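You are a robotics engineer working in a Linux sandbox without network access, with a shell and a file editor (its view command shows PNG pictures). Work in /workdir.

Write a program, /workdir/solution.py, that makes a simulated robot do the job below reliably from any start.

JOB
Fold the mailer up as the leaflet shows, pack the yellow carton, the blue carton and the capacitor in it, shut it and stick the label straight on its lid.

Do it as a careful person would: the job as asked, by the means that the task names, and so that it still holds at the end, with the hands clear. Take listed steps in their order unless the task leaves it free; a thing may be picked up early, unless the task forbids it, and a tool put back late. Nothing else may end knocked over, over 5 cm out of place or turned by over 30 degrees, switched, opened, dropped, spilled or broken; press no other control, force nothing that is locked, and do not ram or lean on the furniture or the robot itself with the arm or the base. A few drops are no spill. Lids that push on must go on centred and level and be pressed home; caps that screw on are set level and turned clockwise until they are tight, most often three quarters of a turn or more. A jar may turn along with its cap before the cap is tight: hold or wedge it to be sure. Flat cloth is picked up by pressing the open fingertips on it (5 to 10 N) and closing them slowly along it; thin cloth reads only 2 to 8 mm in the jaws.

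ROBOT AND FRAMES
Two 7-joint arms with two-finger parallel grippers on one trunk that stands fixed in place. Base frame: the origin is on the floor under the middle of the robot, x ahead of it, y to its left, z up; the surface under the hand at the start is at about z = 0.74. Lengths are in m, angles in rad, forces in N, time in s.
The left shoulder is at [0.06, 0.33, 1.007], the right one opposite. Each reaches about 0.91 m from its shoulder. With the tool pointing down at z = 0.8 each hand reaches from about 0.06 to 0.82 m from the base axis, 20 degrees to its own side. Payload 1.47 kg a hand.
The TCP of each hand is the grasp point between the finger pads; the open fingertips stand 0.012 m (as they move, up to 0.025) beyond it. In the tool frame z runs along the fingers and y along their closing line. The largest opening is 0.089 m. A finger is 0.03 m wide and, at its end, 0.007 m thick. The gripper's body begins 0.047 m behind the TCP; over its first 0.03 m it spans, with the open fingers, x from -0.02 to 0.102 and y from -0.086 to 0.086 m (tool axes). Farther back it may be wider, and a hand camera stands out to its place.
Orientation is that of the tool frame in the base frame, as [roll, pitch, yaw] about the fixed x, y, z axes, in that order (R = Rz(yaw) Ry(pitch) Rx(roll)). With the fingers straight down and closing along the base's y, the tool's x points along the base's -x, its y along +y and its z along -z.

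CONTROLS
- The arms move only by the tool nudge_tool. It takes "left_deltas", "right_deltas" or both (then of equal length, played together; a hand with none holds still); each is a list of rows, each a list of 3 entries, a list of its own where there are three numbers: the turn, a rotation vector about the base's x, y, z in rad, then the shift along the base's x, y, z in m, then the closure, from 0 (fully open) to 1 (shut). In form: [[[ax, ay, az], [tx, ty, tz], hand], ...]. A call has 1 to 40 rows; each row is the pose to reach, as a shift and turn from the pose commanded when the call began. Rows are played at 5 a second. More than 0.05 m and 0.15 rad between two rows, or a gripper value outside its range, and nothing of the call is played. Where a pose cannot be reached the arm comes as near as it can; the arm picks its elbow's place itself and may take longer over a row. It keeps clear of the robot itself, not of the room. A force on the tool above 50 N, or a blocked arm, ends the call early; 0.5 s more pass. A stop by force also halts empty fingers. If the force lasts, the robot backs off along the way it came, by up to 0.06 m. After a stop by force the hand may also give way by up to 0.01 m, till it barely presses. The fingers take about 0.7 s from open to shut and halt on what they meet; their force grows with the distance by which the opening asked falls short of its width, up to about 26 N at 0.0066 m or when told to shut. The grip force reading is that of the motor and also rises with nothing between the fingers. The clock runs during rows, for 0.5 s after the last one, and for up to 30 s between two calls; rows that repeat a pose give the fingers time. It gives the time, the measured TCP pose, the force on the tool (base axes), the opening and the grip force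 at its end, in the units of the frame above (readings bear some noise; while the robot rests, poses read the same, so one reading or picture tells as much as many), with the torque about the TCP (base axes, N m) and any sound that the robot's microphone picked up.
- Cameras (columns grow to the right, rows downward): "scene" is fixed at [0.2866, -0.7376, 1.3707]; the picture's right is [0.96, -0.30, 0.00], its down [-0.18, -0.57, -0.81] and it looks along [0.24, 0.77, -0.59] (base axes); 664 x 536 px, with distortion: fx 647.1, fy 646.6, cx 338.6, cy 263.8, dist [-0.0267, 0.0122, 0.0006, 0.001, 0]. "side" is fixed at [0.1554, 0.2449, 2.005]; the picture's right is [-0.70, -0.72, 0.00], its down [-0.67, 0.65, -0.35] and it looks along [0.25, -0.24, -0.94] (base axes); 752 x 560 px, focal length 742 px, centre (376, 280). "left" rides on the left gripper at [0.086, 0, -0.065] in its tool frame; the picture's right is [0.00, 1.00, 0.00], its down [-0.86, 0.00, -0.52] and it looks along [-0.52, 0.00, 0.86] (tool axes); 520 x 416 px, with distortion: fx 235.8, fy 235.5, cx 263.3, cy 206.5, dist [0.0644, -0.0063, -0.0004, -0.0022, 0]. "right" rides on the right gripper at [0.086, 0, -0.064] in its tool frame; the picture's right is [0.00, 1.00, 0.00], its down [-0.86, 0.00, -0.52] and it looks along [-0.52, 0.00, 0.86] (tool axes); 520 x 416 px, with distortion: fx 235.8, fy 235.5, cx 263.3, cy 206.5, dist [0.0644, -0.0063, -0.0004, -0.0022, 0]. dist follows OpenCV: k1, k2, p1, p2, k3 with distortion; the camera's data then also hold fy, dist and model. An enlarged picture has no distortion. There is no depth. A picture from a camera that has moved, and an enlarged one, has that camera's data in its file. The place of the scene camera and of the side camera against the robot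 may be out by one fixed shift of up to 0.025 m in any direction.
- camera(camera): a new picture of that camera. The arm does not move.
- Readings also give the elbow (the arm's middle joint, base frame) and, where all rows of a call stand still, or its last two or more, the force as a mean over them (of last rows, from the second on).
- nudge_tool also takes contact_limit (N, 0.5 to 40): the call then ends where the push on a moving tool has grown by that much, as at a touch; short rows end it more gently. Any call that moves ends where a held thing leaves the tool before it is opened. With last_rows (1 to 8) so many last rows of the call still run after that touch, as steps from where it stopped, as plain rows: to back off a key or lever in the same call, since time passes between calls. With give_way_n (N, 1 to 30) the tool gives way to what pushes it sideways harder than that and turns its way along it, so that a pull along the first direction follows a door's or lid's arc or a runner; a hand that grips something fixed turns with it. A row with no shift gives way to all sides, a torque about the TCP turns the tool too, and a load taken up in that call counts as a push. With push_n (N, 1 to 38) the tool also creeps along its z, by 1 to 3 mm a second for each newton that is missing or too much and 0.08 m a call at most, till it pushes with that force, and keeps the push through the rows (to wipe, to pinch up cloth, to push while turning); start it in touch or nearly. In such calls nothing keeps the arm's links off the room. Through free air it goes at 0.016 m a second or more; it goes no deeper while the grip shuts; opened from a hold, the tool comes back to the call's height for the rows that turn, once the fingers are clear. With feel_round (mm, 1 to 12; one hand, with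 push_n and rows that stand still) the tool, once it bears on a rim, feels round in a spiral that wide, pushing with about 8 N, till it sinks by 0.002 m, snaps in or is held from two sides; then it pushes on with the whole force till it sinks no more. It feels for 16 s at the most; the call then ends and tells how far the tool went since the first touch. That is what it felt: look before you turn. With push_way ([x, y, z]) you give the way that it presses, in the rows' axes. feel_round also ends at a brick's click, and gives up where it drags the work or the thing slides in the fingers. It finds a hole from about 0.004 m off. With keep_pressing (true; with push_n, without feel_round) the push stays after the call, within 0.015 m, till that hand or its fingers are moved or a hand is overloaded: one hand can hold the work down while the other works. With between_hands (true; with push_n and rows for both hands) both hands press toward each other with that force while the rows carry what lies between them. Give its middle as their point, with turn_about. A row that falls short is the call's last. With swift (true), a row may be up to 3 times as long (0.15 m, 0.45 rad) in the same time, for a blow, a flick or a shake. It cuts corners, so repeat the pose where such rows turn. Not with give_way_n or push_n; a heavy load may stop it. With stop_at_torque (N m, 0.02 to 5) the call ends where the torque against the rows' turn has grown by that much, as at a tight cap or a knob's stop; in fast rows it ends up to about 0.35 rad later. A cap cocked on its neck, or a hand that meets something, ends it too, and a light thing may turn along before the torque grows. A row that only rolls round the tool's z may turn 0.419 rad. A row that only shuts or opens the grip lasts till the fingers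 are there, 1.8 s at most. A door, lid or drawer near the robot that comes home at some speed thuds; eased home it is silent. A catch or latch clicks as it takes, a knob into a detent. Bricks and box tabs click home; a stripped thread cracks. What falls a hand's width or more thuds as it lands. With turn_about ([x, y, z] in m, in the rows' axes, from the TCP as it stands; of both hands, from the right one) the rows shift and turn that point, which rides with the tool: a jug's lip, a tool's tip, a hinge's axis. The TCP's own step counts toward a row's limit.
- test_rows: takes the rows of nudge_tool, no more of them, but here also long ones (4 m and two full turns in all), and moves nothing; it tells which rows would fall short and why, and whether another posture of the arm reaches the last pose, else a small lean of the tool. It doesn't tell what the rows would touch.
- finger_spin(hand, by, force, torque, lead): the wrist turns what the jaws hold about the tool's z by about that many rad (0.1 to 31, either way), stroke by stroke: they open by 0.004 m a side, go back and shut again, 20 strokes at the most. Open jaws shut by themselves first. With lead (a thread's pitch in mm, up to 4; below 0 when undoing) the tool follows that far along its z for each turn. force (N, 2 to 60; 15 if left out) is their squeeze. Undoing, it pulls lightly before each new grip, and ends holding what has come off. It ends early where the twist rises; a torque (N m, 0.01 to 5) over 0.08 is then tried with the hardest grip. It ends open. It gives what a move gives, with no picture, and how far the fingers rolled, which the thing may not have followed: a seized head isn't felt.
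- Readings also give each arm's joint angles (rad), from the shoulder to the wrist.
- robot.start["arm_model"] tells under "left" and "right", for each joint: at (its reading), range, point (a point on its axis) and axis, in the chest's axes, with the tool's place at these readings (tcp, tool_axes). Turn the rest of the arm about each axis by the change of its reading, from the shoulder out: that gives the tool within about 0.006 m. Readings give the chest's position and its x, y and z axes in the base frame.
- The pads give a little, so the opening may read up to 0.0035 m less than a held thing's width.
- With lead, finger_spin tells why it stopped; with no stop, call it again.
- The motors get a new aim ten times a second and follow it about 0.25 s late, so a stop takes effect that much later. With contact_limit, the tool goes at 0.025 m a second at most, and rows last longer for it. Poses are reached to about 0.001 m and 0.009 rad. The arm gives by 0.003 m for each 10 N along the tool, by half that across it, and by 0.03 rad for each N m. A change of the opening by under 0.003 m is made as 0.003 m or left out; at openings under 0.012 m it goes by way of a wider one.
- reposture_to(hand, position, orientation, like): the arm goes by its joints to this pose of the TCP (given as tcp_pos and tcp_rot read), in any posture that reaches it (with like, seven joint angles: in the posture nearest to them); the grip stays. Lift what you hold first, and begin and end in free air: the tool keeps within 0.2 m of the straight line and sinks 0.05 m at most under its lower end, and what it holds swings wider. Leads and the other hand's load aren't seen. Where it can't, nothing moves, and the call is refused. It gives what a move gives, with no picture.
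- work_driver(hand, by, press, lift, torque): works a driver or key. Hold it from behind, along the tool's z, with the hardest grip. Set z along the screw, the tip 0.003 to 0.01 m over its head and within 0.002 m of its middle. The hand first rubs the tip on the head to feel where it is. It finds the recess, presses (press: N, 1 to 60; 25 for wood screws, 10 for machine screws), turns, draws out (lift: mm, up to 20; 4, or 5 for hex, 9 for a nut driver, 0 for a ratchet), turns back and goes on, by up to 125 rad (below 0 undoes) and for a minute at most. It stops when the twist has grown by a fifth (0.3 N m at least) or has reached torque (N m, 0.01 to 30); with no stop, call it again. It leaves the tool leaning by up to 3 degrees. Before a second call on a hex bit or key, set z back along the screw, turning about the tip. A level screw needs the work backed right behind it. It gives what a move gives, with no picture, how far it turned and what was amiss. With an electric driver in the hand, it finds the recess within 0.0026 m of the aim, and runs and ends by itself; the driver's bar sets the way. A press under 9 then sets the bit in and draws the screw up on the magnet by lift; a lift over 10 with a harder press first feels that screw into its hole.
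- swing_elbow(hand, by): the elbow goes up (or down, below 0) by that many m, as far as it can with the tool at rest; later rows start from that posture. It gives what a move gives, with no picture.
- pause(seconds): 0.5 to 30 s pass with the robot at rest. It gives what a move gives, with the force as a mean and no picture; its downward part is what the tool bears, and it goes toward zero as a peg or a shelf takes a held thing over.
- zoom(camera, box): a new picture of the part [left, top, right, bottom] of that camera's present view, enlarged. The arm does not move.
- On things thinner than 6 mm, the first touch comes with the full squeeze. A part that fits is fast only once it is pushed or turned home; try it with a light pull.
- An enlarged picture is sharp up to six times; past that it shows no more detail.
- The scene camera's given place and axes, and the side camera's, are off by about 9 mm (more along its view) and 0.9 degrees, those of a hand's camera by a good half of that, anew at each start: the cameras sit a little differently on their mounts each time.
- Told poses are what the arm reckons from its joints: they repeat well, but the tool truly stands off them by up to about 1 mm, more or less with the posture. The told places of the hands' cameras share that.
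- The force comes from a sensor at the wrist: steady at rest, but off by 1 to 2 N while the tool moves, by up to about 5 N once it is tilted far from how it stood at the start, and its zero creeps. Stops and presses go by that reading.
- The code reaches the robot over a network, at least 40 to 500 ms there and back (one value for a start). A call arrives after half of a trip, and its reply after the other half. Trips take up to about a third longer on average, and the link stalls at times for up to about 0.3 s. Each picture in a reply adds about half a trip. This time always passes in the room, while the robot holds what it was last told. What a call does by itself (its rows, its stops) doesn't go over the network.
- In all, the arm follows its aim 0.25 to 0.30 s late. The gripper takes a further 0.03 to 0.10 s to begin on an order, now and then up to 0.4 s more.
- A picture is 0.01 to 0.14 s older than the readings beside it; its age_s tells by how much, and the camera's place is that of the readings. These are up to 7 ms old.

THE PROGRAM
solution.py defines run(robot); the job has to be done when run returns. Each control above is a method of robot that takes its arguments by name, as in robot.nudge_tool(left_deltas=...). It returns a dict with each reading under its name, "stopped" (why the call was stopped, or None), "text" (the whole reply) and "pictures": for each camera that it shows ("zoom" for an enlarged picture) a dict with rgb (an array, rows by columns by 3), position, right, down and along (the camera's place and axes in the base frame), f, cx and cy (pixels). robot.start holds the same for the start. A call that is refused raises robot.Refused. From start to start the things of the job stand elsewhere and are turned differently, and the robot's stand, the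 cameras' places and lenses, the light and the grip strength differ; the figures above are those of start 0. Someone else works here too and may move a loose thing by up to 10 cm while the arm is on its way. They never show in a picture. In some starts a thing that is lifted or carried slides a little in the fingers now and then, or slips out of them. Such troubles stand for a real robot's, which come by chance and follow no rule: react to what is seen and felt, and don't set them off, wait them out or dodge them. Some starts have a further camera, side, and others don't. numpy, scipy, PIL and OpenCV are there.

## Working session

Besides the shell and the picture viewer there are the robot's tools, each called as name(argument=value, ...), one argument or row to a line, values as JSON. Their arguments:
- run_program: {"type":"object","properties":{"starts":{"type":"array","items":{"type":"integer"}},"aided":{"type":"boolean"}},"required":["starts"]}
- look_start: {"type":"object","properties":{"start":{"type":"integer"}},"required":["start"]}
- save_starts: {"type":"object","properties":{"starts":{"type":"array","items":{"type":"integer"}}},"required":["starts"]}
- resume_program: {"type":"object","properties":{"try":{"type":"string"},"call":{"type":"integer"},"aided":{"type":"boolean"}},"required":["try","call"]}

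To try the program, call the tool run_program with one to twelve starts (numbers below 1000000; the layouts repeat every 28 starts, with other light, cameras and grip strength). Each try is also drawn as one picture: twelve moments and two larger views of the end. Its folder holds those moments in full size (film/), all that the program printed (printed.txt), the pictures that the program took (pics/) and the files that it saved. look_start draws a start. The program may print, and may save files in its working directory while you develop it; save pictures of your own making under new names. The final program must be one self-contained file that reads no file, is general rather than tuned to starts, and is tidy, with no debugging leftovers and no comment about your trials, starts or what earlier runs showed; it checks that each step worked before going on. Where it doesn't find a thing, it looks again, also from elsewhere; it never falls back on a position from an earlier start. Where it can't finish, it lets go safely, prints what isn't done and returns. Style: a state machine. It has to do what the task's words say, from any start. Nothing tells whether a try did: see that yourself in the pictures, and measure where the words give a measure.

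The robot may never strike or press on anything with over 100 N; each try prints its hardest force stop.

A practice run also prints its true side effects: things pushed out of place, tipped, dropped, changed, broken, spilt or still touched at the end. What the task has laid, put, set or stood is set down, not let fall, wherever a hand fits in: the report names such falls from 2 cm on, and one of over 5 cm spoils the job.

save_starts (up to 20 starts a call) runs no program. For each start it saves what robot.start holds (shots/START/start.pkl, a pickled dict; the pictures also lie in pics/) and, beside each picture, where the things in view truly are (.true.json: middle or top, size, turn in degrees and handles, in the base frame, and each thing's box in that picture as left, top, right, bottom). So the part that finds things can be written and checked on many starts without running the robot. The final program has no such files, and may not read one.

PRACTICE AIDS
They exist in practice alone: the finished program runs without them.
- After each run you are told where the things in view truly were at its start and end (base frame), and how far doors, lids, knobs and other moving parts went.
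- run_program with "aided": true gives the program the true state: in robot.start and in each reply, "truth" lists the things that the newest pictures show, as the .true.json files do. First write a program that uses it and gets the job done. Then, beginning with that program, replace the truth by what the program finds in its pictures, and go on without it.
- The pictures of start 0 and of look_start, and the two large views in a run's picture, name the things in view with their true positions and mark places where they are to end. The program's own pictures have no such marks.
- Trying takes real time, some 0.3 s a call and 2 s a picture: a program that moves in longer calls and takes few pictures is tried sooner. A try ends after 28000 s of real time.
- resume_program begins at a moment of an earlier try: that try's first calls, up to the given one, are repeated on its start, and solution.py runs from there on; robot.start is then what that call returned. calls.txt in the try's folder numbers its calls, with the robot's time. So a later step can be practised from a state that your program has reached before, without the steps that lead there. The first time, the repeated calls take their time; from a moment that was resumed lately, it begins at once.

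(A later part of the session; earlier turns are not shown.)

```bash
cd /workdir; ls runs/078_start64 | grep -v pkl; grep -a -i -l 'hardest' runs/078_start64/* 2>/dev/null; sed -n 27,29p runs/078_start64/calls.txt | cut -c1-400; for d in runs/07[0138]_*; do n=$(grep -a -c 'passed its limit' $d/log.txt 2>/dev/null); [ "$n" != 0 ] && grep -a 'passed its limit' $d/log.txt | cut -c1-215 | sed "s|^|${d:5} |"; done
```

```text
calls.txt
film
film.png
log.txt
pics
printed.txt
solution.py
runs/078_start64/state_back_73.pkl
runs/078_start64/state_blue_277.pkl
runs/078_start64/state_blue_291.pkl
runs/078_start64/state_capacitor_318.pkl
runs/078_start64/state_contents_338.pkl
runs/078_start64/state_crease_47.pkl
runs/078_start64/state_front_89.pkl
runs/078_start64/state_inspect_465.pkl
runs/078_start64/state_left_ears_125.pkl
runs/078_start64/state_left_lock_163.pkl
runs/078_start64/state_left_side_150.pkl
runs/078_start64/state_left_wing_364.pkl
runs/078_start64/state_lid_67.pkl
runs/078_start64/state_peel_427.pkl
runs/078_start64/state_right_ears_104.pkl
runs/078_start64/state_right_lock_203.pkl
runs/078_start64/state_right_side_186.pkl
runs/078_start64/state_right_wing_347.pkl
runs/078_start64/state_shut_409.pkl
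runs/078_start64/state_smooth_456.pkl
runs/078_start64/state_stick_437.pkl
runs/078_start64/state_tuck_386.pkl
runs/078_start64/state_yellow_225.pkl
runs/078_start64/state_yellow_245.pkl
27 42.5 s nudge_tool
28 45.9 s nudge_tool
29 47.9 s nudge_tool
070_start9   * 37 t75 drag l [198.3,19.8,3.8] [0.2,0.6,0.5] g0.0 J[-13,47,42,96,-37,54,112] r [-163.1,-30.9,5.1] [1,1.4,2.9] g0.0 J[-10,57,28,78,-41,31,112] | M [11.7,-9.8,11.6] stopped in row 14 (right hand): the force on the
071_start10   * 308 t826 roll_side l [-61.3,-46.9,31.6] [1,0.5,0] g3.1 J[32,18,-0,129,39,23,87] r [54.3,16.7,105.6] [-0.8,-0,-0.3] g0.0 J[47,15,-22,119,13,38,-157] | Rw=24 F=87 M [-17.2,8.8,2.7] stopped in row 37 (right hand): 
071_start10 !! right lock: stopped in row 37 (right hand): the force on the tool passed its limit at 52 N (the readings are from after the stop); the commanded pose is now the measured one
071_start11   * 37 t80 drag l [24.6,-116.1,3.2] [-0.7,0.2,-0.1] g0.0 J[-21,43,35,99,-30,50,107] r [-105.8,-10.3,4.6] [0.3,0.1,1.5] g0.0 J[10,64,36,70,-50,37,117] | M [11.7,-30.6,19.1] stopped in row 19 (right hand): the force o
071_start9   * 145 t336 pin l [-221.1,-111.8,260.5] [0.2,-0.1,0.6] g0.0 J[-30,-16,31,122,9,73,94] r [42.9,-8.9,7.1] [-0.1,-0.1,0.2] g0.0 J[25,38,8,101,12,31,109] | stopped in row 18 (right hand): the force on the tool passed i
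071_start9 !! lid: stopped in row 18 (right hand): the force on the tool passed its limit at 50 N (the readings are from after the stop); the commanded pose is now the measured one
073_start47   * 28 t61 drag l [-188,19.2,4.2] [0.1,0.2,0.2] g0.0 J[-28,33,45,117,-26,58,110] r [173.3,-14.5,3.8] [0.4,-0.8,2.1] g0.0 J[-15,36,45,114,-29,59,110] | M [-6.9,3.6,0.9] stopped in row 10 (right hand): the force on th
078_start64   * 28 t46 drag l [-184.2,-76.5,3.9] [0.7,-0,2.1] g0.0 J[-27,34,43,116,-27,58,109] r [86.5,123.7,4.3] [1.3,-0.9,1.5] g0.0 J[0,52,30,87,-43,32,116] | M [-2.6,-39.5,1.3] stopped in row 15 (left hand): the force on the
078_start67   * 50 t110 drag l [-19.2,-105.7,3] [0.6,-0.3,1.1] g0.0 J[-17,46,34,94,-32,48,109] r [-109.3,37.6,4.7] [1,0.3,0.9] g0.0 J[3,57,36,84,-52,32,120] | M [4.7,-18.3,8] stopped in row 14 (right hand): the force on the too
```

```bash
cd /workdir; cat dev/plan.py; sed -n 1,134p dev/folds.py
```

```text
# ---------------------------------------------------------------- room on the table
MIDDLE = np.array([0.0, 45.0, 0.0])
FRONT_EDGE = np.array([-30.0, -HALF_V - WALL, 0.0])
BLANK = [panel[3] for panel in PANELS.values()]
# Where the hands pass below the top of an item, and below the top of the feeder, while they fold.
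LOW_WORK = [rectangle(560, 80), rectangle(70, 70, -100, 225)]
HIGH_WORK = [rectangle(680, 170, 0, -28), rectangle(520, 60, 0, 80), rectangle(160, 110, -155, 222)]
# Points of the blank on which a fingertip can drag it.
HANDLES = np.array([(s * u, v, CARD) for s in (-1, 1) for u, v in
                    ((182, 20), (182, -20), (104, -78), (104, 78), (98, 168), (35, 238), (50, -85))])


def probe_points(outlines):
    """Points along the border of these outlines and, more thinly, inside them."""
    mask = cv2.morphologyEx(stamp(outlines, 0, 400), cv2.MORPH_CLOSE, disc(3))
    border = max(cv2.findContours(mask, cv2.RETR_EXTERNAL, cv2.CHAIN_APPROX_NONE)[0], key=len)[::7, 0, ::-1]
    inside = 18 * np.argwhere(cv2.erode(mask, disc(6))[::18, ::18])
    corners = cv2.convexHull(np.vstack(outlines).astype(np.float32))[:, 0]
    return np.vstack([(np.vstack([border, inside]) - len(mask) // 2) * CELL, corners])


def spread(places, points):
    """Points of the mailer's frame on the table, for an array of places (x, y, yaw)."""
    c, s = cos(places[..., 2:]), sin(places[..., 2:])
    u, v = np.asarray(points, float)[:, :2].T
    return np.stack([places[..., :1] + c * u - s * v, places[..., 1:2] + s * u + c * v], axis=-1)


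def cells_of(outlines, places):
    """The cells of the table's grid that these outlines cover at any of these places."""
    return paint([(points - GRID[0, 0])[:, ::-1] / CELL for outline in outlines
                  for points in spread(np.reshape(places, (-1, 3)), outline)], GRID.shape[:2]) > 0


def distance_to(cells):
    return np.minimum(cv2.distanceTransform((~cells).astype(np.uint8), cv2.DIST_L2, 5), 500) * CELL


def lookup(field, points):
    index = np.clip(np.round((points[..., :2] - GRID[0, 0]) / CELL).astype(int), 0, np.array(field.shape) - 1)
    return field[index[..., 0], index[..., 1]]


def lack(value, wanted):
    return np.maximum(wanted - value, 0)


def footprint(items):
    cells = np.zeros(GRID.shape[:2], bool)
    for item in items:
        cells |= cells_of([rectangle(*item.size[:2])], frame_values(item.frame))
    return cells


def drag_lean(hand, points):
    """How far a dragging hand leans toward its shoulder, for reach. Close by it leans away, so that it does not dig in."""
    return np.interp(np.linalg.norm((points - shoulder(hand))[..., :2], axis=-1), [400, 600, 720], [-20, 0, 22])


def hand_outline(lean, gap):
    """Points round a hand as seen from above, x toward its camera, to which side it leans."""
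    body = gap / 2 + 44
    points = [(0, gap / 2 + 12, 0), (-16, body, 60), (16, body, 60), (-37, 50, 80), (37, 50, 80), (0, 50, 140),
              (-55, 17, 120), (-45, 30, 210), (45, 30, 210), (70, 20, 100), (106, 20, 83), (106, 20, 118)]
    return np.array([(x * cos(lean) + z * sin(lean), s * y) for x, y, z in points for s in (-1, 1)])


def detours(first, last, spots):
    """Ways from one place (x, y, turn) to another by each of these spots, turning on the way or on the spot."""
    swing, share = last[2] - first[2], np.linspace(0, 1, 7)[1:, None]
    for early, late in ((0.5, 0.5), (0.0, 1.0)):
        a, b = (np.c_[spots, np.full(len(spots), first[2] + k * swing)][:, None] for k in (early, late))
        turning = np.linspace(0, 1, 2 + int(abs(swing) * (late - early) / 8))[1:, None]
        length = np.linalg.norm(spots - first[:2], axis=1) + np.linalg.norm(spots - last[:2], axis=1) + 50 * late
        yield length, np.concatenate([first + (a - first) * share, a + (b - a) * turning, b + (last - b) * share], axis=1)


class Table:
    """What is known of the free room on the table."""

    def __init__(self, edge, clutter, label):
        self.edge = edge
        feeder = cells_of([FEEDER, LABEL], frame_values(label.frame))
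        clutter = clutter & (GRID[..., 0] > edge + 20) & (distance_to(feeder) > 45)
        _, parts, stats, _ = cv2.connectedComponentsWithStats(clutter.astype(np.uint8))
        self.room = distance_to(clutter & (stats[parts, cv2.CC_STAT_AREA] > 250) | feeder)

    def work_place(self, mailer, items):
        """Where to fold: facing the robot, on the table, within reach and with room for the hands."""
        places = np.stack(np.meshgrid(np.arange(self.edge + 60, 640, 8), np.arange(-150, 300, 10),
                                      np.arange(-120, -50, 3)), axis=-1).reshape(-1, 3).astype(float)
        x, y, yaw = places.T
        askew = np.abs(yaw + 90 - 0.9 * np.degrees(np.arctan2(y, x)))
        cost = 1.2 * askew + 3 * lack(4, askew) + 0.1 * np.abs(y)
        cost += 4 * lack(np.abs(spread(places, [FRONT_EDGE])[:, 0, 0] - self.edge - 3), 20)
        cost += 0.6 * lack(x, 490) + 0.1 * lack(490, x) + 0.03 * np.hypot(*(places[:, :2] - mailer.frame.origin[:2]).T)
        room = lookup(self.room, spread(places, probe_points(BLANK + HIGH_WORK)))
        cost += 3 * lack(room.min(1), 16) + 50 * (room == 0).sum(1)
        cost += 3 * lack(spread(places, [(-86, -52), (86, -52), (165, -20)])[..., 0].min(1), self.edge + 20)
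        for hand, point, lean in (('left', (-62, 226), (-45, -5)), ('right', (18, 85), (28, 0))):
            tip = np.c_[spread(places, [point])[:, 0], np.full(len(x), TABLE_Z + 15)]
            pointing = Pose(UP, 0, lean).axes[:, 2]
            pointing = np.c_[spread(places * [0, 0, 1], [pointing])[:, 0], np.full(len(x), pointing[2])]
            cost += 3 * overreach(hand, tip, pointing)
        taken = distance_to(stamp(BLANK + LOW_WORK, 0, 400) > 0)
        for item in items:
            way = item.frame.origin[:2] - places[:, :2]
            local = np.c_[way[:, 0] * cos(yaw) + way[:, 1] * sin(yaw), way[:, 1] * cos(yaw) - way[:, 0] * sin(yaw)]
            cost += 5 * (lookup(taken, local + 400 + GRID[0, 0]) < 50)
        return Frame(*places[cost.argmin()])

    def farther_out(self, place):
        """The place, moved away from the chest as far as there is room, for work with the fingers pointing forward."""
        spots = place.world(np.outer(np.arange(0, lack(place.origin[0], 505) + 1, 10), (0, 1, 0)))
        places = np.c_[spots[:, :2], np.full(len(spots), place.yaw)]
        free = lookup(self.room, spread(places, probe_points([rectangle(260, 200)]))).min(1) > 8
        return Frame(*places[max(np.cumprod(free).sum() - 1, 0)])

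    def route(self, start, goal, items):
        """Places through which to drag the blank: to some spot, round on that spot, and on to the goal."""
        first, last = (np.r_[frame.world(MIDDLE)[:2], frame.yaw] for frame in (start, goal))
        spots = np.vstack([(first[:2] + last[:2]) / 2, GRID[::4, ::4].reshape(-1, 2)])
        spots = spots[(spots[:, 0] > self.edge + 90) & (spots[:, 0] < 700) & (lookup(self.room, spots) > 150)]
        outline, item_room = probe_points(BLANK) - MIDDLE[:2], distance_to(footprint(items))
        allowed = min(14, lookup(self.room, spread(first, outline)).min())
        best, short = (np.inf, None), wrap(last[2] - first[2])
        for swing in [short] + [short - 360 * np.sign(short)] * int(abs(short) > 120):
            for length, ways in detours(first, np.r_[last[:2], first[2] + swing], spots):
                points = spread(ways, outline)
                room = lookup(self.room, points)
                cost = 0.5 * abs(swing) + 0.2 * length + 4 * lack(room, allowed).max(2).sum(1) + 50 * (room == 0).sum((1, 2))
                cost += 0.03 * lack(points[..., 0], self.edge - 30).max(2).sum(1)
                cost += 0.3 * lack(lookup(item_room, points), 15).max(2).sum(1)
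                if cost.min() < best[0]:
                    best = cost.min(), np.vstack([first, ways[cost.argmin()]])
        way = best[1]
        length = np.r_[0, np.cumsum(np.linalg.norm(np.diff(way, axis=0) * [1, 1, 3], axis=1) + 1e-6)]
        way = np.array([np.interp(np.linspace(0, length[-1], 2 + int(length[-1] / 10)), length, w) for w in way.T]).T
        return np.c_[spread(way, [-MIDDLE])[:, 0], way[:, 2]]

    def stroke(self, route):
        """Poses of both hands that drag the blank along as much of its route as one hold allows."""
        points = spread(route, HANDLES)
        points = np.dstack([points, np.full(points.shape[:2], TABLE_Z + CARD)])
        usable = {}
        for hand, s in SIDES.items():
            way, lean = heading(hand, points), drag_lean(hand, points)
            pointing = np.dstack([cos(way) * sin(lean), sin(way) * sin(lean), -cos(lean)])
            camera = points[..., :2] + 90 * np.dstack([cos(way - s * 105), sin(way - s * 105)])
            usable[hand] = ((points[..., 0] > self.edge + 12) & (overreach(hand, points, pointing) == 0)
                            & (lookup(self.room, points - 75 * pointing) > 62)
                            & (lookup(self.room, points) > 25) & (lookup(self.room, camera) > 25))
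        apart = points[:, :, None] - points[:, None]
        good = usable['left'][:, :, None] & usable['right'][:, None] & (apart[..., 1] > 150)
        good[np.abs(route[:, 2] - route[0, 2]) > 40] = False
        steps = np.cumprod(good, axis=0).sum(0)
        pair = np.unravel_index(np.argmax(steps + np.linalg.norm(apart[0], axis=-1) / 150 * (steps > 1)), steps.shape)
        if steps[pair] < 2:
            raise Setback('the hands find no hold by which to drag the blank')
        stroke = {}
        for hand, k in zip(HANDS, pair):
            track = points[:steps[pair], k]
            way, lean = heading(hand, track.mean(0)), drag_lean(hand, track)
            stroke[hand] = [Pose(p, way - 90 * SIDES[hand], (-a * cos(way), -a * sin(way))) for p, a in zip(track, lean)]
        return stroke

    def parking_place(self, hand, taken, others, near):
        """A free spot for an item, easy to reach and close to `near`."""
        spots = np.dstack([GRID, np.full(GRID.shape[:2], TABLE_Z + 8)])
        cost = np.linalg.norm(GRID - near[:2], axis=2) + 30 * lack(distance_to(taken), 58)
        cost += 20 * lack(self.room, 62) + 20 * lack(GRID[..., 0], self.edge + 45)
        cost += 15 * lack(distance_to(footprint(others)), 62) + 10 * overreach(hand, spots + (spots - shoulder(hand)) * [0.04, 0.04, 0], -UP)
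        return spots[np.unravel_index(cost.argmin(), cost.shape)]

    def carry_way(self, hand, start, end, tall_room):
        """Poses that take a held item low over the table to the place and spin of `end`."""
        first, last = (np.r_[pose.at[:2], pose.spin] for pose in (start, end))
        lean = start.lean @ (cos(start.spin), sin(start.spin))
        spots = np.vstack([(first + last)[:2] / 2, GRID[::4, ::4].reshape(-1, 2)])
        best = np.inf, None
        for length, ways in detours(first, last, spots[np.linalg.norm(spots - spots[0], axis=1) < 280]):
            tips = np.dstack([ways[..., :2], np.full(ways.shape[:2], start.at[2])])
            pointing = -np.dstack([sin(lean) * cos(ways[..., 2]), sin(lean) * sin(ways[..., 2]), 0 * tips[..., 0] + cos(lean)])
            trouble = 3 * lack(lookup(tall_room, spread(ways, hand_outline(lean, start.gap))), 25).max(2)
            trouble += lack(lookup(self.room, ways), 50) + lack(ways[..., 0], self.edge + 35) + overreach(hand, tips, pointing)
            cost = 0.1 * length + trouble.sum(1) + 5 * trouble.max(1)
            if cost.min() < best[0]:
                best = cost.min(), ways[cost.argmin()]
        return [start.but(at=(x, y, start.at[2]), spin=spin, lean=(lean * cos(spin), lean * sin(spin))) for x, y, spin in best[1]]

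    def grasp(self, hand, item, others, tall_room, for_packing):
        """The cost and pose of the best grasp of an item, and whether it can go into the mailer like that."""
        options, item_room = [], distance_to(footprint(others))
        for quarter in range(4):
            width = item.size[1 - quarter % 2]
            middle = heading(hand, item.frame.origin)
            spin = middle + wrap(item.frame.yaw + 90 * quarter - middle)
            place = np.r_[item.frame.origin[:2], spin]
            fingers = spread(place, rectangle(20, width + 28))
            for lean in (PACK_LEAN, 20, 0, -20, -38, 35):
                pose = Pose(item.frame.world((0, 0, 5 + 15 * abs(sin(lean)))), spin,
                            lean * np.array([cos(spin), sin(spin)]), width + 16)
                outline = spread(place, hand_outline(lean, pose.gap))
                packable = width <= min(item.size[:2]) + 1 and lean in (PACK_LEAN, 20)
                cost = 0.1 * abs(lean - PACK_LEAN) + 3 * lack(168, abs(spin - middle))
                cost += 0.03 * abs(spin - (FACING[hand] - 90 if for_packing else middle))
                cost += 0.1 * width + 0.03 * np.linalg.norm(pose.at - shoulder(hand))
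                cost += 3 * overreach(hand, pose.at, pose.axes[:, 2]) + 4 * lack(lookup(item_room, fingers).min(), 12)
                cost += 3 * lack(lookup(self.room, fingers).min(), 20) + 4 * lack(lookup(tall_room, outline).min(), 22)
                cost += 2 * lack(lookup(self.room, outline).min(), 10) * (lean > 20)
                options.append((cost + 25 * (for_packing and not packable), pose, packable))
        return min(options, key=lambda option: option[0])


# ---------------------------------------------------------------- hand poses for folding
# Spins in the mailer's frame: the hand's camera toward the robot, away from it, on the hand's own side or on the other.
FACING, AWAY = {'left': -90.0, 'right': 270.0}, 90.0
OUTWARD = {'left': 180.0, 'right': 0.0}
INWARD = {'left': 0.0, 'right': 180.0}
# The label's place on the lid, where along it the fingertips pinch it, and how steeply they point when they lay it.
LABEL_U, PINCH, LABEL_PITCH = 20.0, -22.0, 22.0
FINGERTIP = [(x, y, 0) for x in (-15, 15) for y in (-6.5, 6.5)]


def touching(box, panel, flat, spin, lean, points=FINGERTIP, centre=(0, 0, 0)):
    """The pose with the foremost of these points of the shut fingers on a panel's outer face."""
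    inward = box.frame.axes @ box.inward(panel)
    pose = box.frame.pose(box.place(panel, [*flat, 0.0]), spin, lean, 0, centre)
    return pose.moved(-inward * ((np.array(points) - centre) @ pose.axes.T @ inward).max())


def off_table(pose):
    """The pose, raised if need be until the shut fingertips are as high above the table as the card is thick."""
    lowest = pose.at[2] + ((FINGERTIP - pose.point) @ pose.axes[2]).min()
    return pose.moved(UP * lack(lowest, TABLE_Z + CARD))


def pin_pose(box, u, v, spin, lean):
    """Shut fingers whose lowest corner stands on the flat card."""
    return off_table(box.frame.pose((u, v, 0), spin, lean))


def base_pin_pose(box):
    return pin_pose(box, 42, -5, OUTWARD['right'], (15, -4))


def rim_pose(box):
    """The right hand's shut fingers on the front wall's top edge."""
    return box.frame.pose((62, -52.5, 61), FACING['right'], (16, -18), 0, (-8, -6.5, 0))


def edge_pose(box, angle, overlap, lift=0.0):
    """The left hand's near pad against the front edge, which it raises round the back crease."""
    reach = 2 * HALF_V + WALL - overlap
    return box.frame.pose((FRONT_EDGE[0], HALF_V - reach * cos(angle), reach * sin(angle) + lift),
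                          INWARD['left'], (0, -4), FULL_GAP, (0, FULL_GAP / 2, 0))


def ramp_pose(box, angle, back_off=0.0, tipped=0.0):
    """The same pad as a ramp under the front wall, the base tipped up by that much. Close to the chest it leans less."""
    reach, lean = 2 * HALF_V + back_off, np.interp(box.frame.origin[0], [420, 480], [31, 45])
    at = -42, HALF_V - reach * cos(tipped) - 42 * cos(angle + tipped), reach * sin(tipped) + 42 * sin(angle + tipped)
    return box.frame.pose(at, INWARD['left'], (0, -lean), FULL_GAP, (0, FULL_GAP / 2, 0))


def behind_lid(box, hand, panel, flat, lean):
    """Shut fingers, camera uppermost, on the outside of the back wall, the lid or the tuck flap.

    Where the arm would be stretched, the hand swings round its fingertips toward the robot.
    """
    y = -SIDES[hand]

    def swung(by):
        return off_table(touching(box, panel, np.add(flat, (0, abs(by) / 2)), INWARD[hand] + by,
                                  yaw_matrix(by)[:2, :2] @ lean, FINGERTIP + [(15, 9 * y, -22)], (15, 6.5 * y, 0)))

    pose = swung(0).about((0, 0, 0))
    return swung(y * min(0.5 * overreach(hand, pose.at, pose.axes[:, 2]), 35))


def lid_pose(box, hand, back, lid=0.0, out=0.0):
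    """A finger that reaches in from the side behind the tuck flap, and so turns the back wall."""
    s, w = SIDES[hand], np.clip((back - 90) / 35, 0, 1)
    return behind_lid(box.folded({'back': back, 'lid': lid, 'tuck': 2}), hand, 'tuck',
                      (s * (55 - 25 * w + out), HALF_V + 175), (s * (45 - 30 * w), 10 * w - 5))


def way_behind_lid(box, hand, back):
    beside = lid_pose(box, hand, back, out=45)
    return [within_reach(hand, beside.moved(box.frame.axes @ (SIDES[hand] * 45, 0, 85))), beside, lid_pose(box, hand, back)]


def back_pose(box, back, height):
    """The left hand on the outside of the back wall or the lid, at this distance from the back crease."""
    w = np.clip((height - 50) / 125, 0, 1)
    panel = 'back' if height < WALL else 'lid' if height < WALL + LID else 'tuck'
    return behind_lid(box.folded({'back': back, 'lid': 10 * w, 'tuck': 2 * w}), 'left', panel,
                      (-30, HALF_V + height), (-15 * w, 14 - 9 * w))


def front_pose(box, angle):
    return touching(box.folded({'front': angle}), 'front', (30, -HALF_V - 44), FACING['left'], (-10, -15), centre=(-15, 0, 0))


def wall_pose(box, hand, wall):
    """Open fingers on both sides of the front wall, or of the side wall next to the hand."""
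    s = SIDES[hand]
    if wall == 'side':
        return box.frame.pose((s * 82.5, -19, 41), FACING[hand], (0, -21), 34)
    at = box.folded({'front': 88}).place('front', (s * 45, -HALF_V - 34, CARD / 2))
    return box.frame.pose(at, OUTWARD[hand], (s * 20, -2), 40)


def ear_pose(box, side, end, angle):
    """Shut fingers low on an ear. At the back the hand leans far out, to pass the lid's wing."""
    s, name = SIDES[side], f'{side} {end} ear'
    if end == 'back':
        lean = s * np.interp(angle, [50, 100, 150], [43, 27, 15]), np.interp(angle, [0, 60, 150], [0, -12, -17])
        flat = s * (EAR_U + np.interp(angle, [45, 90], [41, 34])), HALF_V + 12
    else:
        lean = s * np.interp(angle, [0, 100, 150], [20, 22, 15]), 0
        flat = s * (EAR_U + 34), -HALF_V - 11
    return off_table(touching(box.folded({name: angle}), name, flat, FACING[side] - 18 * s * (end == 'back'), lean))


def side_pose(box, side, outer, curl):
    """Shut fingers on the inner wall's back, with the side raised by `outer` and curled over by `curl`.

    As the wall curls, the hand rights itself and turns, ready to straddle it.
    """
    s, reach, w = SIDES[side], np.interp(outer, [35, 65], [52, 44]), np.interp(curl, [20, 75], [1, 0])
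    box = box.folded({side + ' outer': outer, side + ' top': curl / 2, side + ' inner': curl / 2})
    return touching(box, side + ' inner', (s * (151.4 + reach), 0), FACING[side] - 90 * s * w, (s * 30 * w, -6), centre=(8 * w, 0, 0))


def straddle_pose(box, side, inside, outside, z):
    """Fingers astride a side wall, their pads at these distances from the mailer's middle."""
    return box.frame.pose((SIDES[side] * (inside + outside) / 2, 0, z), FACING[side], (0, -6), outside - inside)


def roll_pose(box, side, dip, outside):
    """Astride the side wall, the inner finger on the inner wall, which hangs by `dip` below the level."""
    return straddle_pose(box, side, 79.3 - 44 * cos(dip) - 1.5 * sin(dip), outside, 62.1 - 44 * sin(dip) + 1.5 * cos(dip))


def wing_pose(box, side, angle):
```

```bash
cd /workdir; grep -a '== align' runs/078_start*/log.txt | sed 's/J.*place/place/' | cut -c6-120; sed -n '/== peel/,/== smooth/p' runs/078_start57/log.txt | head -44 | cut -c1-290
```

```text
078_start57/log.txt:== align call 15 t22 real21 place [508,0,-90] edge 432.00
078_start60/log.txt:== align call 15 t17 real19 place [480,20,-90] edge 332.00
078_start62/log.txt:== align call 15 t21 real23 place [488,70,-81] edge 332.00
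078_start64/log.txt:== align call 15 t17 real21 place [468,50,-84] edge 384.00
078_start65/log.txt:== align call 15 t26 real29 place [560,60,-87] edge 484.00
078_start65/log.txt:== align call 38 t69 real59 place [560,60,-87] edge 484.00
078_start66/log.txt:== align call 15 t23 real22 place [512,-30,-93] edge 436.00
078_start67/log.txt:== align call 15 t24 real24 place [516,220,-84] edge 432.00
078_start68/log.txt:== align call 15 t17 real19 place [528,150,-75] edge 332.00
078_start70/log.txt:== align call 19 t31 real33 place [528,190,-81] edge 436.00
078_start71/log.txt:== align call 15 t20 real20 place [476,0,-90] edge 384.00
078_start74/log.txt:== align call 15 t21 real22 place [524,160,-75] edge 384.00
078_start74/log.txt:== align call 27 t44 real40 place [524,160,-75] edge 384.00
078_start77/log.txt:== align call 15 t20 real20 place [348,60,-81] edge 184.00
== peel call 363 t888 real1161 J [70,-19,-43,129,-3,47,118] [42,-15,-17,129,10,47,109]
  . 364 t893 view_from l [-220.3,-101.4,259.3] [-1.7,0.9,-0.5] g0.0 J[61,-25,-39,125,-16,75,119] r [202.1,150.3,181.9] [0.5,-0.2,-0.2] g88.8 J[40,16,-27,111,-9,37,73] | 
  item 365 labe sup 1.00 err [1.7,0.6,-0.5]
  . 366 t896 rest l [-220,-101.6,259.3] [-1.3,0.7,-0.5] g0.0 J[61,-25,-39,125,-16,75,119] r [239.7,-64.2,260.2] [0.2,0.2,0.2] g0.0 J[44,-21,-25,126,-9,73,75] | 
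  . repo 367 r 0 [44,-21,-25,126,-9,73,75] [19,-19,-3,126,-1,72,-95] 4.3s
  . 369 t905 peel_label r [255.4,134,100] [0.2,-1.2,0.8] g30.0 J[-55,54,54,146,-12,-55,-135] | LAB [222.8,201.1,76] yaw26 tilt 0 
  . 370 t907 peel_label r [233.7,180,79.2] [0.3,-1.1,0.9] g30.0 J[-47,60,52,135,-10,-52,-136] | LAB [222.8,201.1,76] yaw26 tilt 0 
  . 371 t910 peel_label r [233.2,182.2,78] [0,-1.7,1.6] g0.4 J[-46,60,51,134,-10,-52,-136] | LAB [224,198.1,82] yaw26 tilt 48 
  . 372 t915 peel_label r [233.1,182.1,135.5] [-0.2,-1.2,0.4] g0.4 J[-50,50,57,138,-5,-47,-133] | LAB [224,198.1,123] yaw26 tilt 46 
  . 373 t916 peel_label r [232.7,181.7,185.2] [0.4,-1.6,0.4] g0.4 J[-55,41,64,139,-2,-42,-129] | LAB [224.1,197.2,173] yaw26 tilt 47 
== stick call 373 t916 real1184 J [61,-25,-39,125,-15,75,119] [-55,41,64,139,-2,-42,-129]
  . 375 t920 stick_label r [19.9,-22.9,147] [0.1,-1.1,-0.3] g0.4 J[27,46,44,124,67,-88,-120] | LAB [18.7,-4.1,135] yaw1 tilt 46 
  . 376 t924 stick_label r [19.3,-21.6,86.4] [6.8,-6.3,27.8] g0.4 J[46,49,22,122,68,-81,-106] | LAB [18.3,-0.1,78] yaw1 tilt 25 
  . 377 t927 view_from l [62.9,-9.3,197.7] [-1.7,0.2,-0.6] g0.0 J[66,42,-32,63,5,92,125] | lid=80 
  laid 378 sup 0.85 [-3.2,1.2,-1.7,25.6] true [-1.7,0.9,0.6]
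  . 380 t934 pin l [19.5,20.1,68.7] [-3.4,-1.8,7.7] g0.0 J[65,36,-34,97,24,55,107] | tuck=97 Rw=97 
  . 381 t937 bear l [19.4,20.1,68.6] [-1.4,1.8,6.4] g0.0 J[65,36,-34,97,24,55,107] | 
  . 382 t938 stick_label l [19.3,20,68.6] [-1.4,1.3,6.5] g0.0 J[65,36,-34,97,24,55,107] r [18.6,-20.7,84] [1,-1.4,16.1] g10.8 J[45,49,22,122,68,-80,-107] | LAB [17.4,-1.2,77] yaw1 tilt 39 
  . 383 t941 stick_label l [17.9,18.1,64.5] [-2.4,-1.6,5.8] g0.0 J[65,36,-34,98,24,55,107] r [19.5,-44.7,84.1] [0.2,6.4,12.9] g9.6 J[50,48,20,125,72,-80,-104] | Rw=100 M [-0.2,-21.7,0.6] LAB [18.1,-22.2,78] yaw1 tilt 26 
  . 384 t944 stick_label l [17.2,20,62.5] [-3,1,7.6] g0.0 J[65,36,-34,98,24,54,107] r [19.4,-23.2,70.5] [0.7,-4.9,3.5] g0.4 J[49,50,18,122,69,-77,-105] | lid=92 tuck=88 Rw=94 M [0.6,-19.6,0.6] LAB [18.3,-0.1,64] yaw1 tilt 10 
  . 385 t946 bear l [17.6,19.5,62.3] [-3,0.6,6.6] g0.0 J[65,36,-34,98,24,54,107] r [19.5,-23.9,69.3] [-0.8,-4.4,5.6] g0.4 J[49,50,18,122,69,-78,-104] | M [0.6,-19.6,0.6] 
  . 386 t948 ease l [19.4,19.9,62.9] [-1.5,0.9,-0.2] g0.0 J[64,36,-34,97,24,55,107] r [19.6,-23.8,69.2] [0.1,-4.8,6.2] g0.4 J[49,50,18,123,69,-77,-104] | M [0.6,-18.6,0.6] 
  . 387 t949 back_out l [19.9,20.3,108.2] [-1.6,0.9,-1] g0.0 J[65,32,-35,95,21,60,109] r [19.6,-23.7,69.2] [-0.1,-4.4,6.2] g0.4 J[49,50,18,123,69,-77,-104] | M [0.6,-18.6,0.6] 
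  . 388 t951 rise l [19.4,20.3,240.6] [-1.6,0.7,-0.7] g0.0 J[64,27,-37,81,16,79,112] r [19.6,-23.6,69.2] [-0,-4.4,5.9] g0.4 J[49,50,18,122,69,-77,-104] | M [0.6,-18.6,0.6] 
  . 389 t954 rest l [-219.2,-102.1,260.4] [-1.7,0.9,-0.7] g0.0 J[63,-26,-40,126,-17,75,116] r [19.6,-23.5,69.2] [-1.1,-3.1,5.8] g0.4 J[49,50,18,123,69,-78,-104] | M [0.6,-18.6,0.6] 
  . 390 t955 ease r [20.3,-22,70.1] [0.2,-1.1,0.2] g0.4 J[49,49,18,123,69,-77,-105] | M [0.5,-17.6,0.6] 
  . 391 t958 stick_label r [19.5,-121.8,212.7] [0.5,-1,0] g0.4 J[54,25,30,130,91,-80,-119] | Ltop=92 M [0.5,-17.6,0.6] LAB [17.5,-101.5,200] yaw1 tilt 46 
  . repo 392 r 0 [54,25,30,130,91,-80,-119] [54,25,30,130,91,-80,-119] 0.0s
== smooth call 392 t958 real1280 J [63,-26,-40,126,-17,75,116] [54,25,30,130,91,-80,-119]
```

```bash
cd /workdir; sed -n '/== tuck/,/== peel/p' runs/078_start57/log.txt | sed 's/ J\[[^]]*\]//g' | cut -c1-200 | tail -n 28; ls runs/078_start57/pics | grep -a '^37\|^36\|^38' | grep png | tr '\n' ' '; ls runs/078_start57/film
```

```text
  . 334 t822 view_from l [-96.8,-42.7,258.7] [-0.7,0.8,-0.7] g0.0 r [61.7,-53.1,58.6] [0.4,-0.3,10.7] g0.0 | 
  look 335 l sup 1.00 err [0.6,0.4,0.3] moved [0.4,-0,0.3]
  . 336 t825 rest l [-218.2,-108.5,259.6] [-1.5,1.1,-0.3] g0.0 r [60.9,-53.6,58.6] [0.6,-0.2,10.5] g0.0 | 
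  . repo 337 l -1 [32,-20,-15,127,-5,72,110] [-53,-36,54,125,29,81,73] 2.7s
  . 339 t831 fold_tuck l [-30.2,56.7,184.2] [-1,0.7,-0.7] g50.0 r [60.9,-53.5,58.4] [0.7,-1.5,11.3] g0.0 | 
  . 340 t833 fold_tuck l [-30.4,56.7,184.4] [-1.1,0.7,-0.5] g3.2 r [60.9,-53.5,58.4] [0.6,-1.3,10.8] g0.0 | 
  . 341 t838 fold_tuck l [-30.2,46.9,163.8] [-2.3,-0.2,2.5] g2.8 r [60.5,-53.4,58.3] [-0.7,-0.2,11.5] g0.0 | tuck=87 lid=-6 M [0.1,1.7,-1.3] 
  . 343 t845 fold_tuck l [-29.7,35.4,176.2] [0.5,1.3,-0.4] g2.8 r [60.6,-53.8,58.1] [-1,0,9.5] g0.0 | tuck=49 lid=1 M [0.1,1.7,-1.3] 
  . 344 t846 fold_tuck l [-30.2,36,176.9] [-1.2,1.1,-0.5] g40.0 r [60.6,-53.8,58.1] [-0.2,-0.9,10.2] g0.0 | M [0.1,1.7,-1.3] 
  . 345 t848 fold_tuck l [-30.1,-1.8,239.5] [-1.3,1.2,-0.4] g40.0 r [60.6,-53.7,58.1] [-1,-0.2,9.5] g0.0 | M [0.1,1.7,-1.3] 
  . 346 t852 view_from l [-97.1,-41.9,258.9] [-1.3,1.2,-0.6] g0.0 r [61,-53.1,57.9] [1,-1.5,11.3] g0.0 | M [0.1,1.7,-1.3] 
  look 347 l sup 1.00 err [1.4,0.5,0] tuck=56/49 moved [1.5,2.3,-1.3]
== shut call 347 t852 real1115 J [-41,-27,55,127,43,59,84] [158,-14,-130,143,-61,7,-90]
  . 349 t857 lower_lid l [-38.6,77.5,188.3] [-1.2,1.2,-0.2] g88.8 r [60.7,-54.1,57.8] [1.4,-2.2,11.9] g0.0 | 
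  . 350 t859 lower_lid l [-37.5,48.8,143.3] [-0.8,0,4.4] g89.6 r [60.7,-54.1,57.8] [0.7,-1.3,10.9] g0.0 | tuck=110 lid=12 
  . 351 t861 lower_lid l [-38.6,25.6,131.2] [-0.6,0.4,1.7] g31.6 r [60.6,-54.2,57.7] [0.8,-1.6,10.9] g0.0 | tuck=130 lid=8 
  . 352 t867 lower_lid l [-38.6,-28.2,78.6] [-0.8,3.3,1] g31.2 r [60.3,-55.2,57.7] [0.3,-2.3,11.1] g0.0 | tuck=117 lid=67 
  . 353 t870 lower_lid l [-38.3,-61.4,81.8] [-1.5,3,1.2] g88.8 r [60.5,-55.5,57.6] [0.2,-2.3,10.9] g0.0 | tuck=104 lid=72 M [-2.4,-0.6,1] 
  . 354 t872 ease r [60.8,-53.9,60.1] [0.1,-1.1,0.5] g0.0 | M [-2.4,-0.6,1] 
  . 355 t873 lower_lid r [80.8,-83.7,80] [0.5,-0.4,0.7] g0.0 | M [-2.4,-0.6,1] 
  . 356 t874 back_out r [93.6,-97.1,120.9] [0.4,-0.6,0.3] g0.0 | M [-2.4,-0.6,1] 
  . 357 t876 rise r [93.4,-97.3,239.8] [0.6,-0.5,0.7] g0.0 | M [-2.4,-0.6,1] 
  . 358 t878 rest r [238.8,-59.9,260.3] [0.4,0.2,0.3] g0.0 | M [-2.4,-0.6,1] 
  * 359 t881 shut_lid l [-37.1,-63,69.5] [-1.7,0.2,3.1] g90.0 | tuck=100 lid=78 B=91 M [-3,-5.6,3] stopped in row 5 (left hand): the force on the tool changed by as much as was asked; the commanded po
  . 360 t882 shut_lid l [-38.1,-63.1,188.4] [-1.3,0.7,-1.1] g88.8 | M [-3,-5.6,3] 
  . 361 t888 view_from l [-96.3,-44.4,258] [-1.2,1.1,-0.9] g0.0 r [107.2,-19.4,258.8] [0.4,-0.2,1.1] g0.0 | M [-3,-5.6,3] 
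  look 363 lr sup 0.52 err [0.7,0.6,-0.6] lid=91/78 tuck=88/100 moved [-2.1,-5.1,2.3]
== peel call 363 t888 real1161 J [70,-19,-43,129,-3,47,118] [42,-15,-17,129,10,47,109]
363_zoom.png 372_zoom.png 384_zoom.png 00_0s.png
01_38s.png
02_85s.png
03_115s.png
04_173s.png
05_250s.png
06_358s.png
07_498s.png
08_689s.png
09_809s.png
10_949s.png
11_1089s.png
```

```bash
cd /workdir; for d in runs/07[138]_*; do grep -a -A4 -m1 ' shut_lid l \[-3' $d/log.txt | grep -a 'shut_lid\|look' | sed 's/ J\[[^]]*\]//g; s/the force on the tool changed.*//; s/  */ /g' | awk -v d=${d:5} 'NR==1{printf "%s %s",d,substr($0,index($0,"[")); } /look/{printf " || %s", substr($0,index($0,"sup"))} END{if(NR)print ""}' | sed 's/err \[[^]]*\]//; s/moved.*//; s/stopped in row/STOP/; s/(left hand)://'| cut -c1-170; done
```

```text
071_start1 [-38.3,76.1,187.8] [-0.4,-0.2,0.7] g88.3 r [61.3,-54.9,57.4] [0.2,-0.7,11] g0.0 | 
071_start14 [-38.2,72.4,184.8] [-0.2,-1.4,-0.5] g88.8 r [63,-55,56.5] [0.9,-0.1,11.5] g0.0 | M [-2.1,1.5,0.5] 
071_start15 [-38.5,70.2,181.7] [0.2,0.1,0.6] g89.0 r [62.4,-55.2,57] [2.4,-2.5,12] g0.0 | tuck=52 
071_start5 [-38,81.7,191.4] [0.5,1.1,-0.3] g88.8 r [62,-53.3,58.7] [1.1,-0.6,11.8] g0.0 | 
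071_start6 [-37.8,79,189.1] [0,0.2,0.4] g88.7 r [62.4,-52.8,57.5] [0.8,-0.2,12.2] g0.0 | 
071_start8 [-38,81.3,194.6] [-0.3,-0.1,-0.1] g88.7 r [67.2,-78.7,39.8] [0.2,1.4,0] g0.0 | 
073_start28 [-37.8,75.5,188.5] [0.6,0,-0.6] g88.8 r [61.1,-56.6,56.8] [-0.5,1,7.5] g0.0 | 
073_start41 [-37.5,81,192] [-0.5,-0.9,-1.3] g88.8 r [62.7,-54.3,57.6] [0.9,-0.9,10.9] g0.0 | M [-1.5,0.4,0.4] 
073_start44 [-38.5,79.6,189.4] [0.5,0.5,-0.7] g88.7 r [61.9,-53.8,58.1] [1.5,-0.3,11.8] g0.0 | 
073_start45 [-37.9,70.8,182.5] [0,0.1,0.6] g88.9 r [62.1,-55.3,57.2] [1,-0.7,10.9] g0.0 | tuck=51 M [-0.3,1.6,0.5] 
073_start47 [-37.4,73.7,182.8] [-0.7,0.3,0.7] g88.8 r [61.4,-53.9,58] [0.4,-1.5,11.7] g0.0 | 
073_start50 [-38,72.2,183.5] [0,0.1,0.5] g88.8 r [61.9,-54,58] [-1,0.6,10.1] g0.0 | 
073_start51 [-38.1,73.4,182.1] [-0.1,-0.3,1] g88.8 r [62.9,-55.5,57.1] [1.1,-1.2,12.4] g0.0 | 
073_start52 [-37.7,75.9,184.1] [0.1,0.2,0.1] g88.9 r [61.9,-54.5,58] [0.9,0.8,10.2] g0.0 | 
073_start53 [-37.4,71.8,185] [-0.3,0.8,1.1] g88.9 r [61.7,-54.4,58] [1.8,0.6,10.1] g0.0 | 
073_start54 [-37.9,71.9,182.7] [0.3,-0.1,0.5] g88.9 r [62.8,-58,56.9] [1.2,-1.5,11.8] g0.0 | M [-1.5,-1.3,-0.1] 
073_start55 [-37.7,68.3,178.3] [-0.2,1.3,0.9] g88.8 r [62.6,-56.1,57.2] [-0.4,-0.6,11.6] g0.0 | tuck=55 lid=4 M [-0.2,1.9,0.5] 
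078_start57 [-37.1,-63,69.5] [-1.7,0.2,3.1] g90.0 | tuck=100 lid=78 B=91 M [-3,-5.6,3] STOP 5   || sup 0.52  lid=91/78 tuck=88/100 
078_start62 [-37.8,-67.3,55.5] [-0.1,3.3,10.6] g90.1 | tuck=88 lid=91 B=91 M [-1,-4.9,2.3]  || sup 0.78  lid=91/91 
078_start64 [-37.4,-67.2,55.1] [-2,4.7,11.3] g90.0 | tuck=88 lid=91 B=91 M [-0.8,-5.6,3] 
078_start65 [-37.6,-67.9,56] [0.6,4.1,10.3] g90.0 | tuck=88 lid=91 B=91 M [-2.2,-5.5,2.6] 
078_start66 [-37.9,-67,55.7] [-0.7,3.1,10.1] g90.0 | tuck=88 lid=91 B=91 M [-2.6,-5.3,4.4] 
078_start67 [-37.2,-67.1,55.2] [0.2,3.6,9.6] g89.9 | tuck=88 lid=91 M [-8.1,-9.9,3.6] 
078_start68 [-37.5,-67,55.2] [-0.4,3.6,9.9] g90.0 | tuck=88 lid=91 M [-5.6,-8.5,7.8] 
078_start70 [-37.9,-66.3,54.7] [-1,2.5,11.2] g89.9 | tuck=88 lid=91 B=91 M [-2.9,-4.2,2.3] 
078_start71 [-37.7,-66.7,55.4] [-2,3,9.8] g90.0 | tuck=88 lid=91 B=91 M [0.3,-4.9,1.7]  || sup 0.79  lid=91/91 
078_start74 [-38.1,-67,55.1] [-1.4,3.4,12.8] g90.0 | tuck=88 lid=91 B=91 M [-1.5,-2.2,1.6] 
078_start77 [-37.6,-67,55.2] [-0.9,3.2,11.4] g90.0 | tuck=88 lid=91 B=91 M [-1,-5.8,3.7] 
```

```bash
cd /workdir; sed -n '/== smooth/,$p' runs/078_start57/log.txt | head -24 | cut -c1-330; for s in 62 64 65 66 68 70 71 74 77; do grep -a -B1 '== smooth' runs/078_start$s/log.txt | head -1 | cut -c1-150; done
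```

```text
== smooth call 392 t958 real1280 J [63,-26,-40,126,-17,75,116] [54,25,30,130,91,-80,-119]
  * 393 t962 view_from l [-218.8,-101.6,260.4] [-1.1,1,-0.5] g0.0 J[63,-26,-40,126,-17,75,116] r [183.4,-79.9,247.8] [1.1,-0.3,0.1] g0.4 J[144,-59,-66,119,111,-95,-175] | M [0.5,-17.6,0.6] right hand : row 7 (row 7: joint 6, 7 at its end (1 is at the shoulder); short by 0.008 m and 0.035 rad)
  * 394 t964 view_from l [-218.8,-101.6,260.4] [-1.3,1,-0.2] g0.0 J[63,-26,-40,126,-17,75,116] r [183.9,-80.6,246.9] [1,-0.2,0] g0.4 J[144,-59,-66,119,111,-95,-175] | M [0.5,-17.6,0.6] right hand : row 1 (row 1: joint 6, 7 at its end (1 is at the shoulder); short by 0.017 m and 0.087 rad)
  * 395 t965 view_from l [-218.8,-101.6,260.4] [-1.2,0.9,-0.3] g0.0 J[63,-26,-40,126,-17,75,116] r [184.9,-80.2,246.8] [0.7,-0.2,0] g0.4 J[144,-59,-66,118,112,-95,-175] | M [0.5,-17.6,0.6] right hand : row 1 (row 1: joint 6, 7 at its end (1 is at the shoulder); short by 0.017 m and 0.087 rad)
  * 396 t966 view_from l [-218.8,-101.6,260.4] [-1.3,0.6,-0.3] g0.0 J[63,-26,-40,126,-17,75,116] r [185.6,-81.3,246.9] [0.7,-0.2,0] g0.4 J[144,-59,-66,119,112,-95,-175] | M [0.5,-17.6,0.6] right hand : row 1 (row 1: joint 6, 7 at its end (1 is at the shoulder); short by 0.016 m and 0.07 rad)
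  * 397 t967 view_from l [-218.8,-101.6,260.4] [-1.3,1,-0.3] g0.0 J[63,-26,-40,126,-17,75,116] r [186.2,-80.7,246.7] [0.6,-0.4,-0.2] g0.4 J[144,-59,-66,119,112,-95,-175] | M [0.5,-17.6,0.6] right hand : row 1 (row 1: joint 6, 7 at its end (1 is at the shoulder); short by 0.016 m and 0.07 rad)
  * 398 t968 view_from l [-218.8,-101.6,260.4] [-0.9,1.2,-0.5] g0.0 J[63,-26,-40,126,-17,75,116] r [186.5,-81.6,245.6] [0.7,-0.4,-0.1] g0.4 J[144,-59,-66,118,112,-95,-175] | M [0.5,-17.6,0.6] right hand : row 1 (row 1: joint 6, 7 at its end (1 is at the shoulder); short by 0.016 m and 0.07 rad)
  * 399 t969 view_from l [-218.8,-101.6,260.4] [-1.2,0.9,-0.5] g0.0 J[63,-26,-40,126,-17,75,116] r [188.2,-81.8,245.8] [0.8,-0.5,-0.2] g0.4 J[143,-59,-66,119,112,-95,-175] | M [0.5,-17.6,0.6] right hand : row 1 (row 1: joint 6, 7 at its end (1 is at the shoulder); short by 0.016 m and 0.07 rad)
  * 400 t970 view_from l [-218.8,-101.6,260.4] [-1.1,1,-0.5] g0.0 J[63,-26,-40,126,-17,75,116] r [188,-81.8,245.6] [0.7,-0.2,-0.1] g0.4 J[144,-59,-66,119,112,-95,-175] | M [0.5,-17.6,0.6] right hand : row 1 (row 1: joint 6, 7 at its end (1 is at the shoulder); short by 0.016 m and 0.07 rad)
  * 401 t971 view_from l [-218.8,-101.6,260.4] [-1.3,1,-0.7] g0.0 J[63,-26,-40,126,-17,75,116] r [188.1,-81.8,245.7] [0.9,-0.3,-0.3] g0.4 J[144,-59,-66,119,112,-95,-175] | M [0.5,-17.6,0.6] right hand : row 1 (row 1: joint 6, 7 at its end (1 is at the shoulder); short by 0.016 m and 0.07 rad)
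  * 402 t972 view_from l [-218.9,-101.6,260.4] [-1.3,1.1,-0.6] g0.0 J[63,-26,-40,126,-17,75,116] r [188.9,-82.8,245.4] [0.5,-0.2,0.1] g0.4 J[143,-59,-65,119,112,-95,-175] | M [0.5,-17.6,0.6] right hand : row 1 (row 1: joint 6, 7 at its end (1 is at the shoulder); short by 0.016 m and 0.07 rad)
  * 403 t973 view_from l [-218.8,-101.6,260.4] [-1.1,1.2,-0.6] g0.0 J[63,-26,-40,126,-17,75,116] r [190,-82.3,245.3] [1,-0.3,0] g0.4 J[143,-60,-66,118,113,-95,-175] | M [0.5,-17.6,0.6] right hand : row 1 (row 1: joint 6, 7 at its end (1 is at the shoulder); short by 0.016 m and 0.07 rad)
  * 404 t974 view_from l [-218.8,-101.6,260.4] [-1.1,1.1,-0.5] g0.0 J[63,-26,-40,126,-17,75,116] r [190.4,-83.3,244.5] [1,-0.4,-0.3] g0.4 J[143,-60,-66,119,113,-95,-175] | M [0.5,-17.6,0.6] right hand : row 1 (row 1: joint 6, 7 at its end (1 is at the shoulder); short by 0.015 m and 0.07 rad)
  * 405 t975 view_from l [-218.8,-101.6,260.4] [-1.1,1,-0.4] g0.0 J[63,-26,-40,126,-17,75,116] r [190.4,-83.2,244.5] [1.1,-0.4,-0.1] g0.4 J[143,-60,-66,119,113,-95,-175] | M [0.5,-17.6,0.6] right hand : row 1 (row 1: joint 6, 7 at its end (1 is at the shoulder); short by 0.015 m and 0.07 rad)
  * 406 t976 view_from l [-218.9,-101.4,260.3] [-1.2,1.2,-0.3] g0.0 J[63,-26,-40,126,-17,75,116] r [191.7,-83.7,244.5] [0.6,-0.5,-0.1] g0.4 J[143,-60,-65,119,113,-95,-175] | M [0.5,-17.6,0.6] right hand : row 1 (row 1: joint 6, 7 at its end (1 is at the shoulder); short by 0.015 m and 0.07 rad)
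  * 407 t977 view_from l [-219,-101.4,260.3] [-1,1.2,-0.4] g0.0 J[63,-26,-40,126,-17,75,116] r [191.8,-83.7,244.5] [0.8,-0.6,-0.2] g0.4 J[143,-60,-65,119,113,-95,-175] | M [0.5,-17.6,0.6] right hand : row 1 (row 1: joint 6, 7 at its end (1 is at the shoulder); short by 0.015 m and 0.07 rad)
  * 408 t978 view_from l [-219,-101.4,260.3] [-1.4,1.2,-0.3] g0.0 J[63,-26,-40,126,-17,75,116] r [191.8,-83.7,244.5] [0.8,-0.6,-0.3] g0.4 J[143,-60,-65,119,113,-95,-175] | M [0.5,-17.6,0.6] right hand : row 1 (row 1: joint 6, 7 at its end (1 is at the shoulder); short by 0.015 m and 0.07 rad)
!! smooth: right hand out of reach, approached as far as the arm can: row 1 (row 1: joint 6, 7 at its end (1 is at the shoulder); short by 0.015 m and 0.07 rad)
  . 409 t980 rest l [-219,-101.4,260.3] [-1.3,1.1,-0.3] g0.0 J[63,-26,-40,126,-17,75,116] | M [0.5,-17.6,0.6] 
  * 410 t981 rest r [193.3,-84,244.4] [1,-0.4,-0.3] g0.4 J[143,-60,-65,118,113,-95,-175] | M [0.5,-17.6,0.6] right hand : row 1 (row 1: joint 6, 7 at its end (1 is at the shoulder); short by 0.028 m and 0.122 rad)
  . repo 411 r 0 [143,-60,-65,118,113,-95,-175] [143,-60,-65,118,113,-95,-175] 0.0s
== smooth call 411 t981 real1324 J [63,-26,-40,126,-17,75,116] [143,-60,-65,118,113,-95,-175]
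  * 412 t982 rest r [193.3,-84,244.5] [0.9,-0.5,-0.4] g0.4 J[143,-60,-65,118,113,-95,-175] | M [0.5,-17.6,0.6] right hand : row 1 (row 1: joint 6, 7 at its end (1 is at the shoulder); short by 0.027 m and 0.122 rad)
  . repo 413 r 0 [143,-60,-65,118,113,-95,-175] [143,-60,-65,118,113,-95,-175] 0.0s
  . repo 458 r 0 [112,26,-30,128,100,-55,-123] [19,-10,3,118,1,72,107] 5.5s
  . repo 456 r 0 [54,23,35,136,86,-78,-118] [16,-13,4,122,1,72,104] 5.1s
  . repo 496 r 0 [167,-85,-81,140,-144,126,14] [23,-3,-3,111,-0,72,111] 4.0s
  . repo 424 r 0 [45,-22,16,158,-95,47,44] [11,-21,1,129,0,73,98] 2.8s
  . repo 454 r 0 [85,1,-21,136,-107,45,45] [30,6,-3,100,0,74,101] 3.0s
  . repo 416 r 0 [18,16,55,125,-103,63,39] [30,6,4,100,-0,74,112] 2.9s
  . repo 467 r 0 [36,-12,38,148,-78,60,43] [12,-21,3,128,1,73,109] 2.4s
  . repo 525 r 0 [45,9,26,128,-96,57,41] [20,6,9,100,-1,74,111] 2.9s
  . repo 416 r 0 [125,-19,-54,149,-105,65,41] [23,-9,1,117,-0,72,101] 3.0s
```

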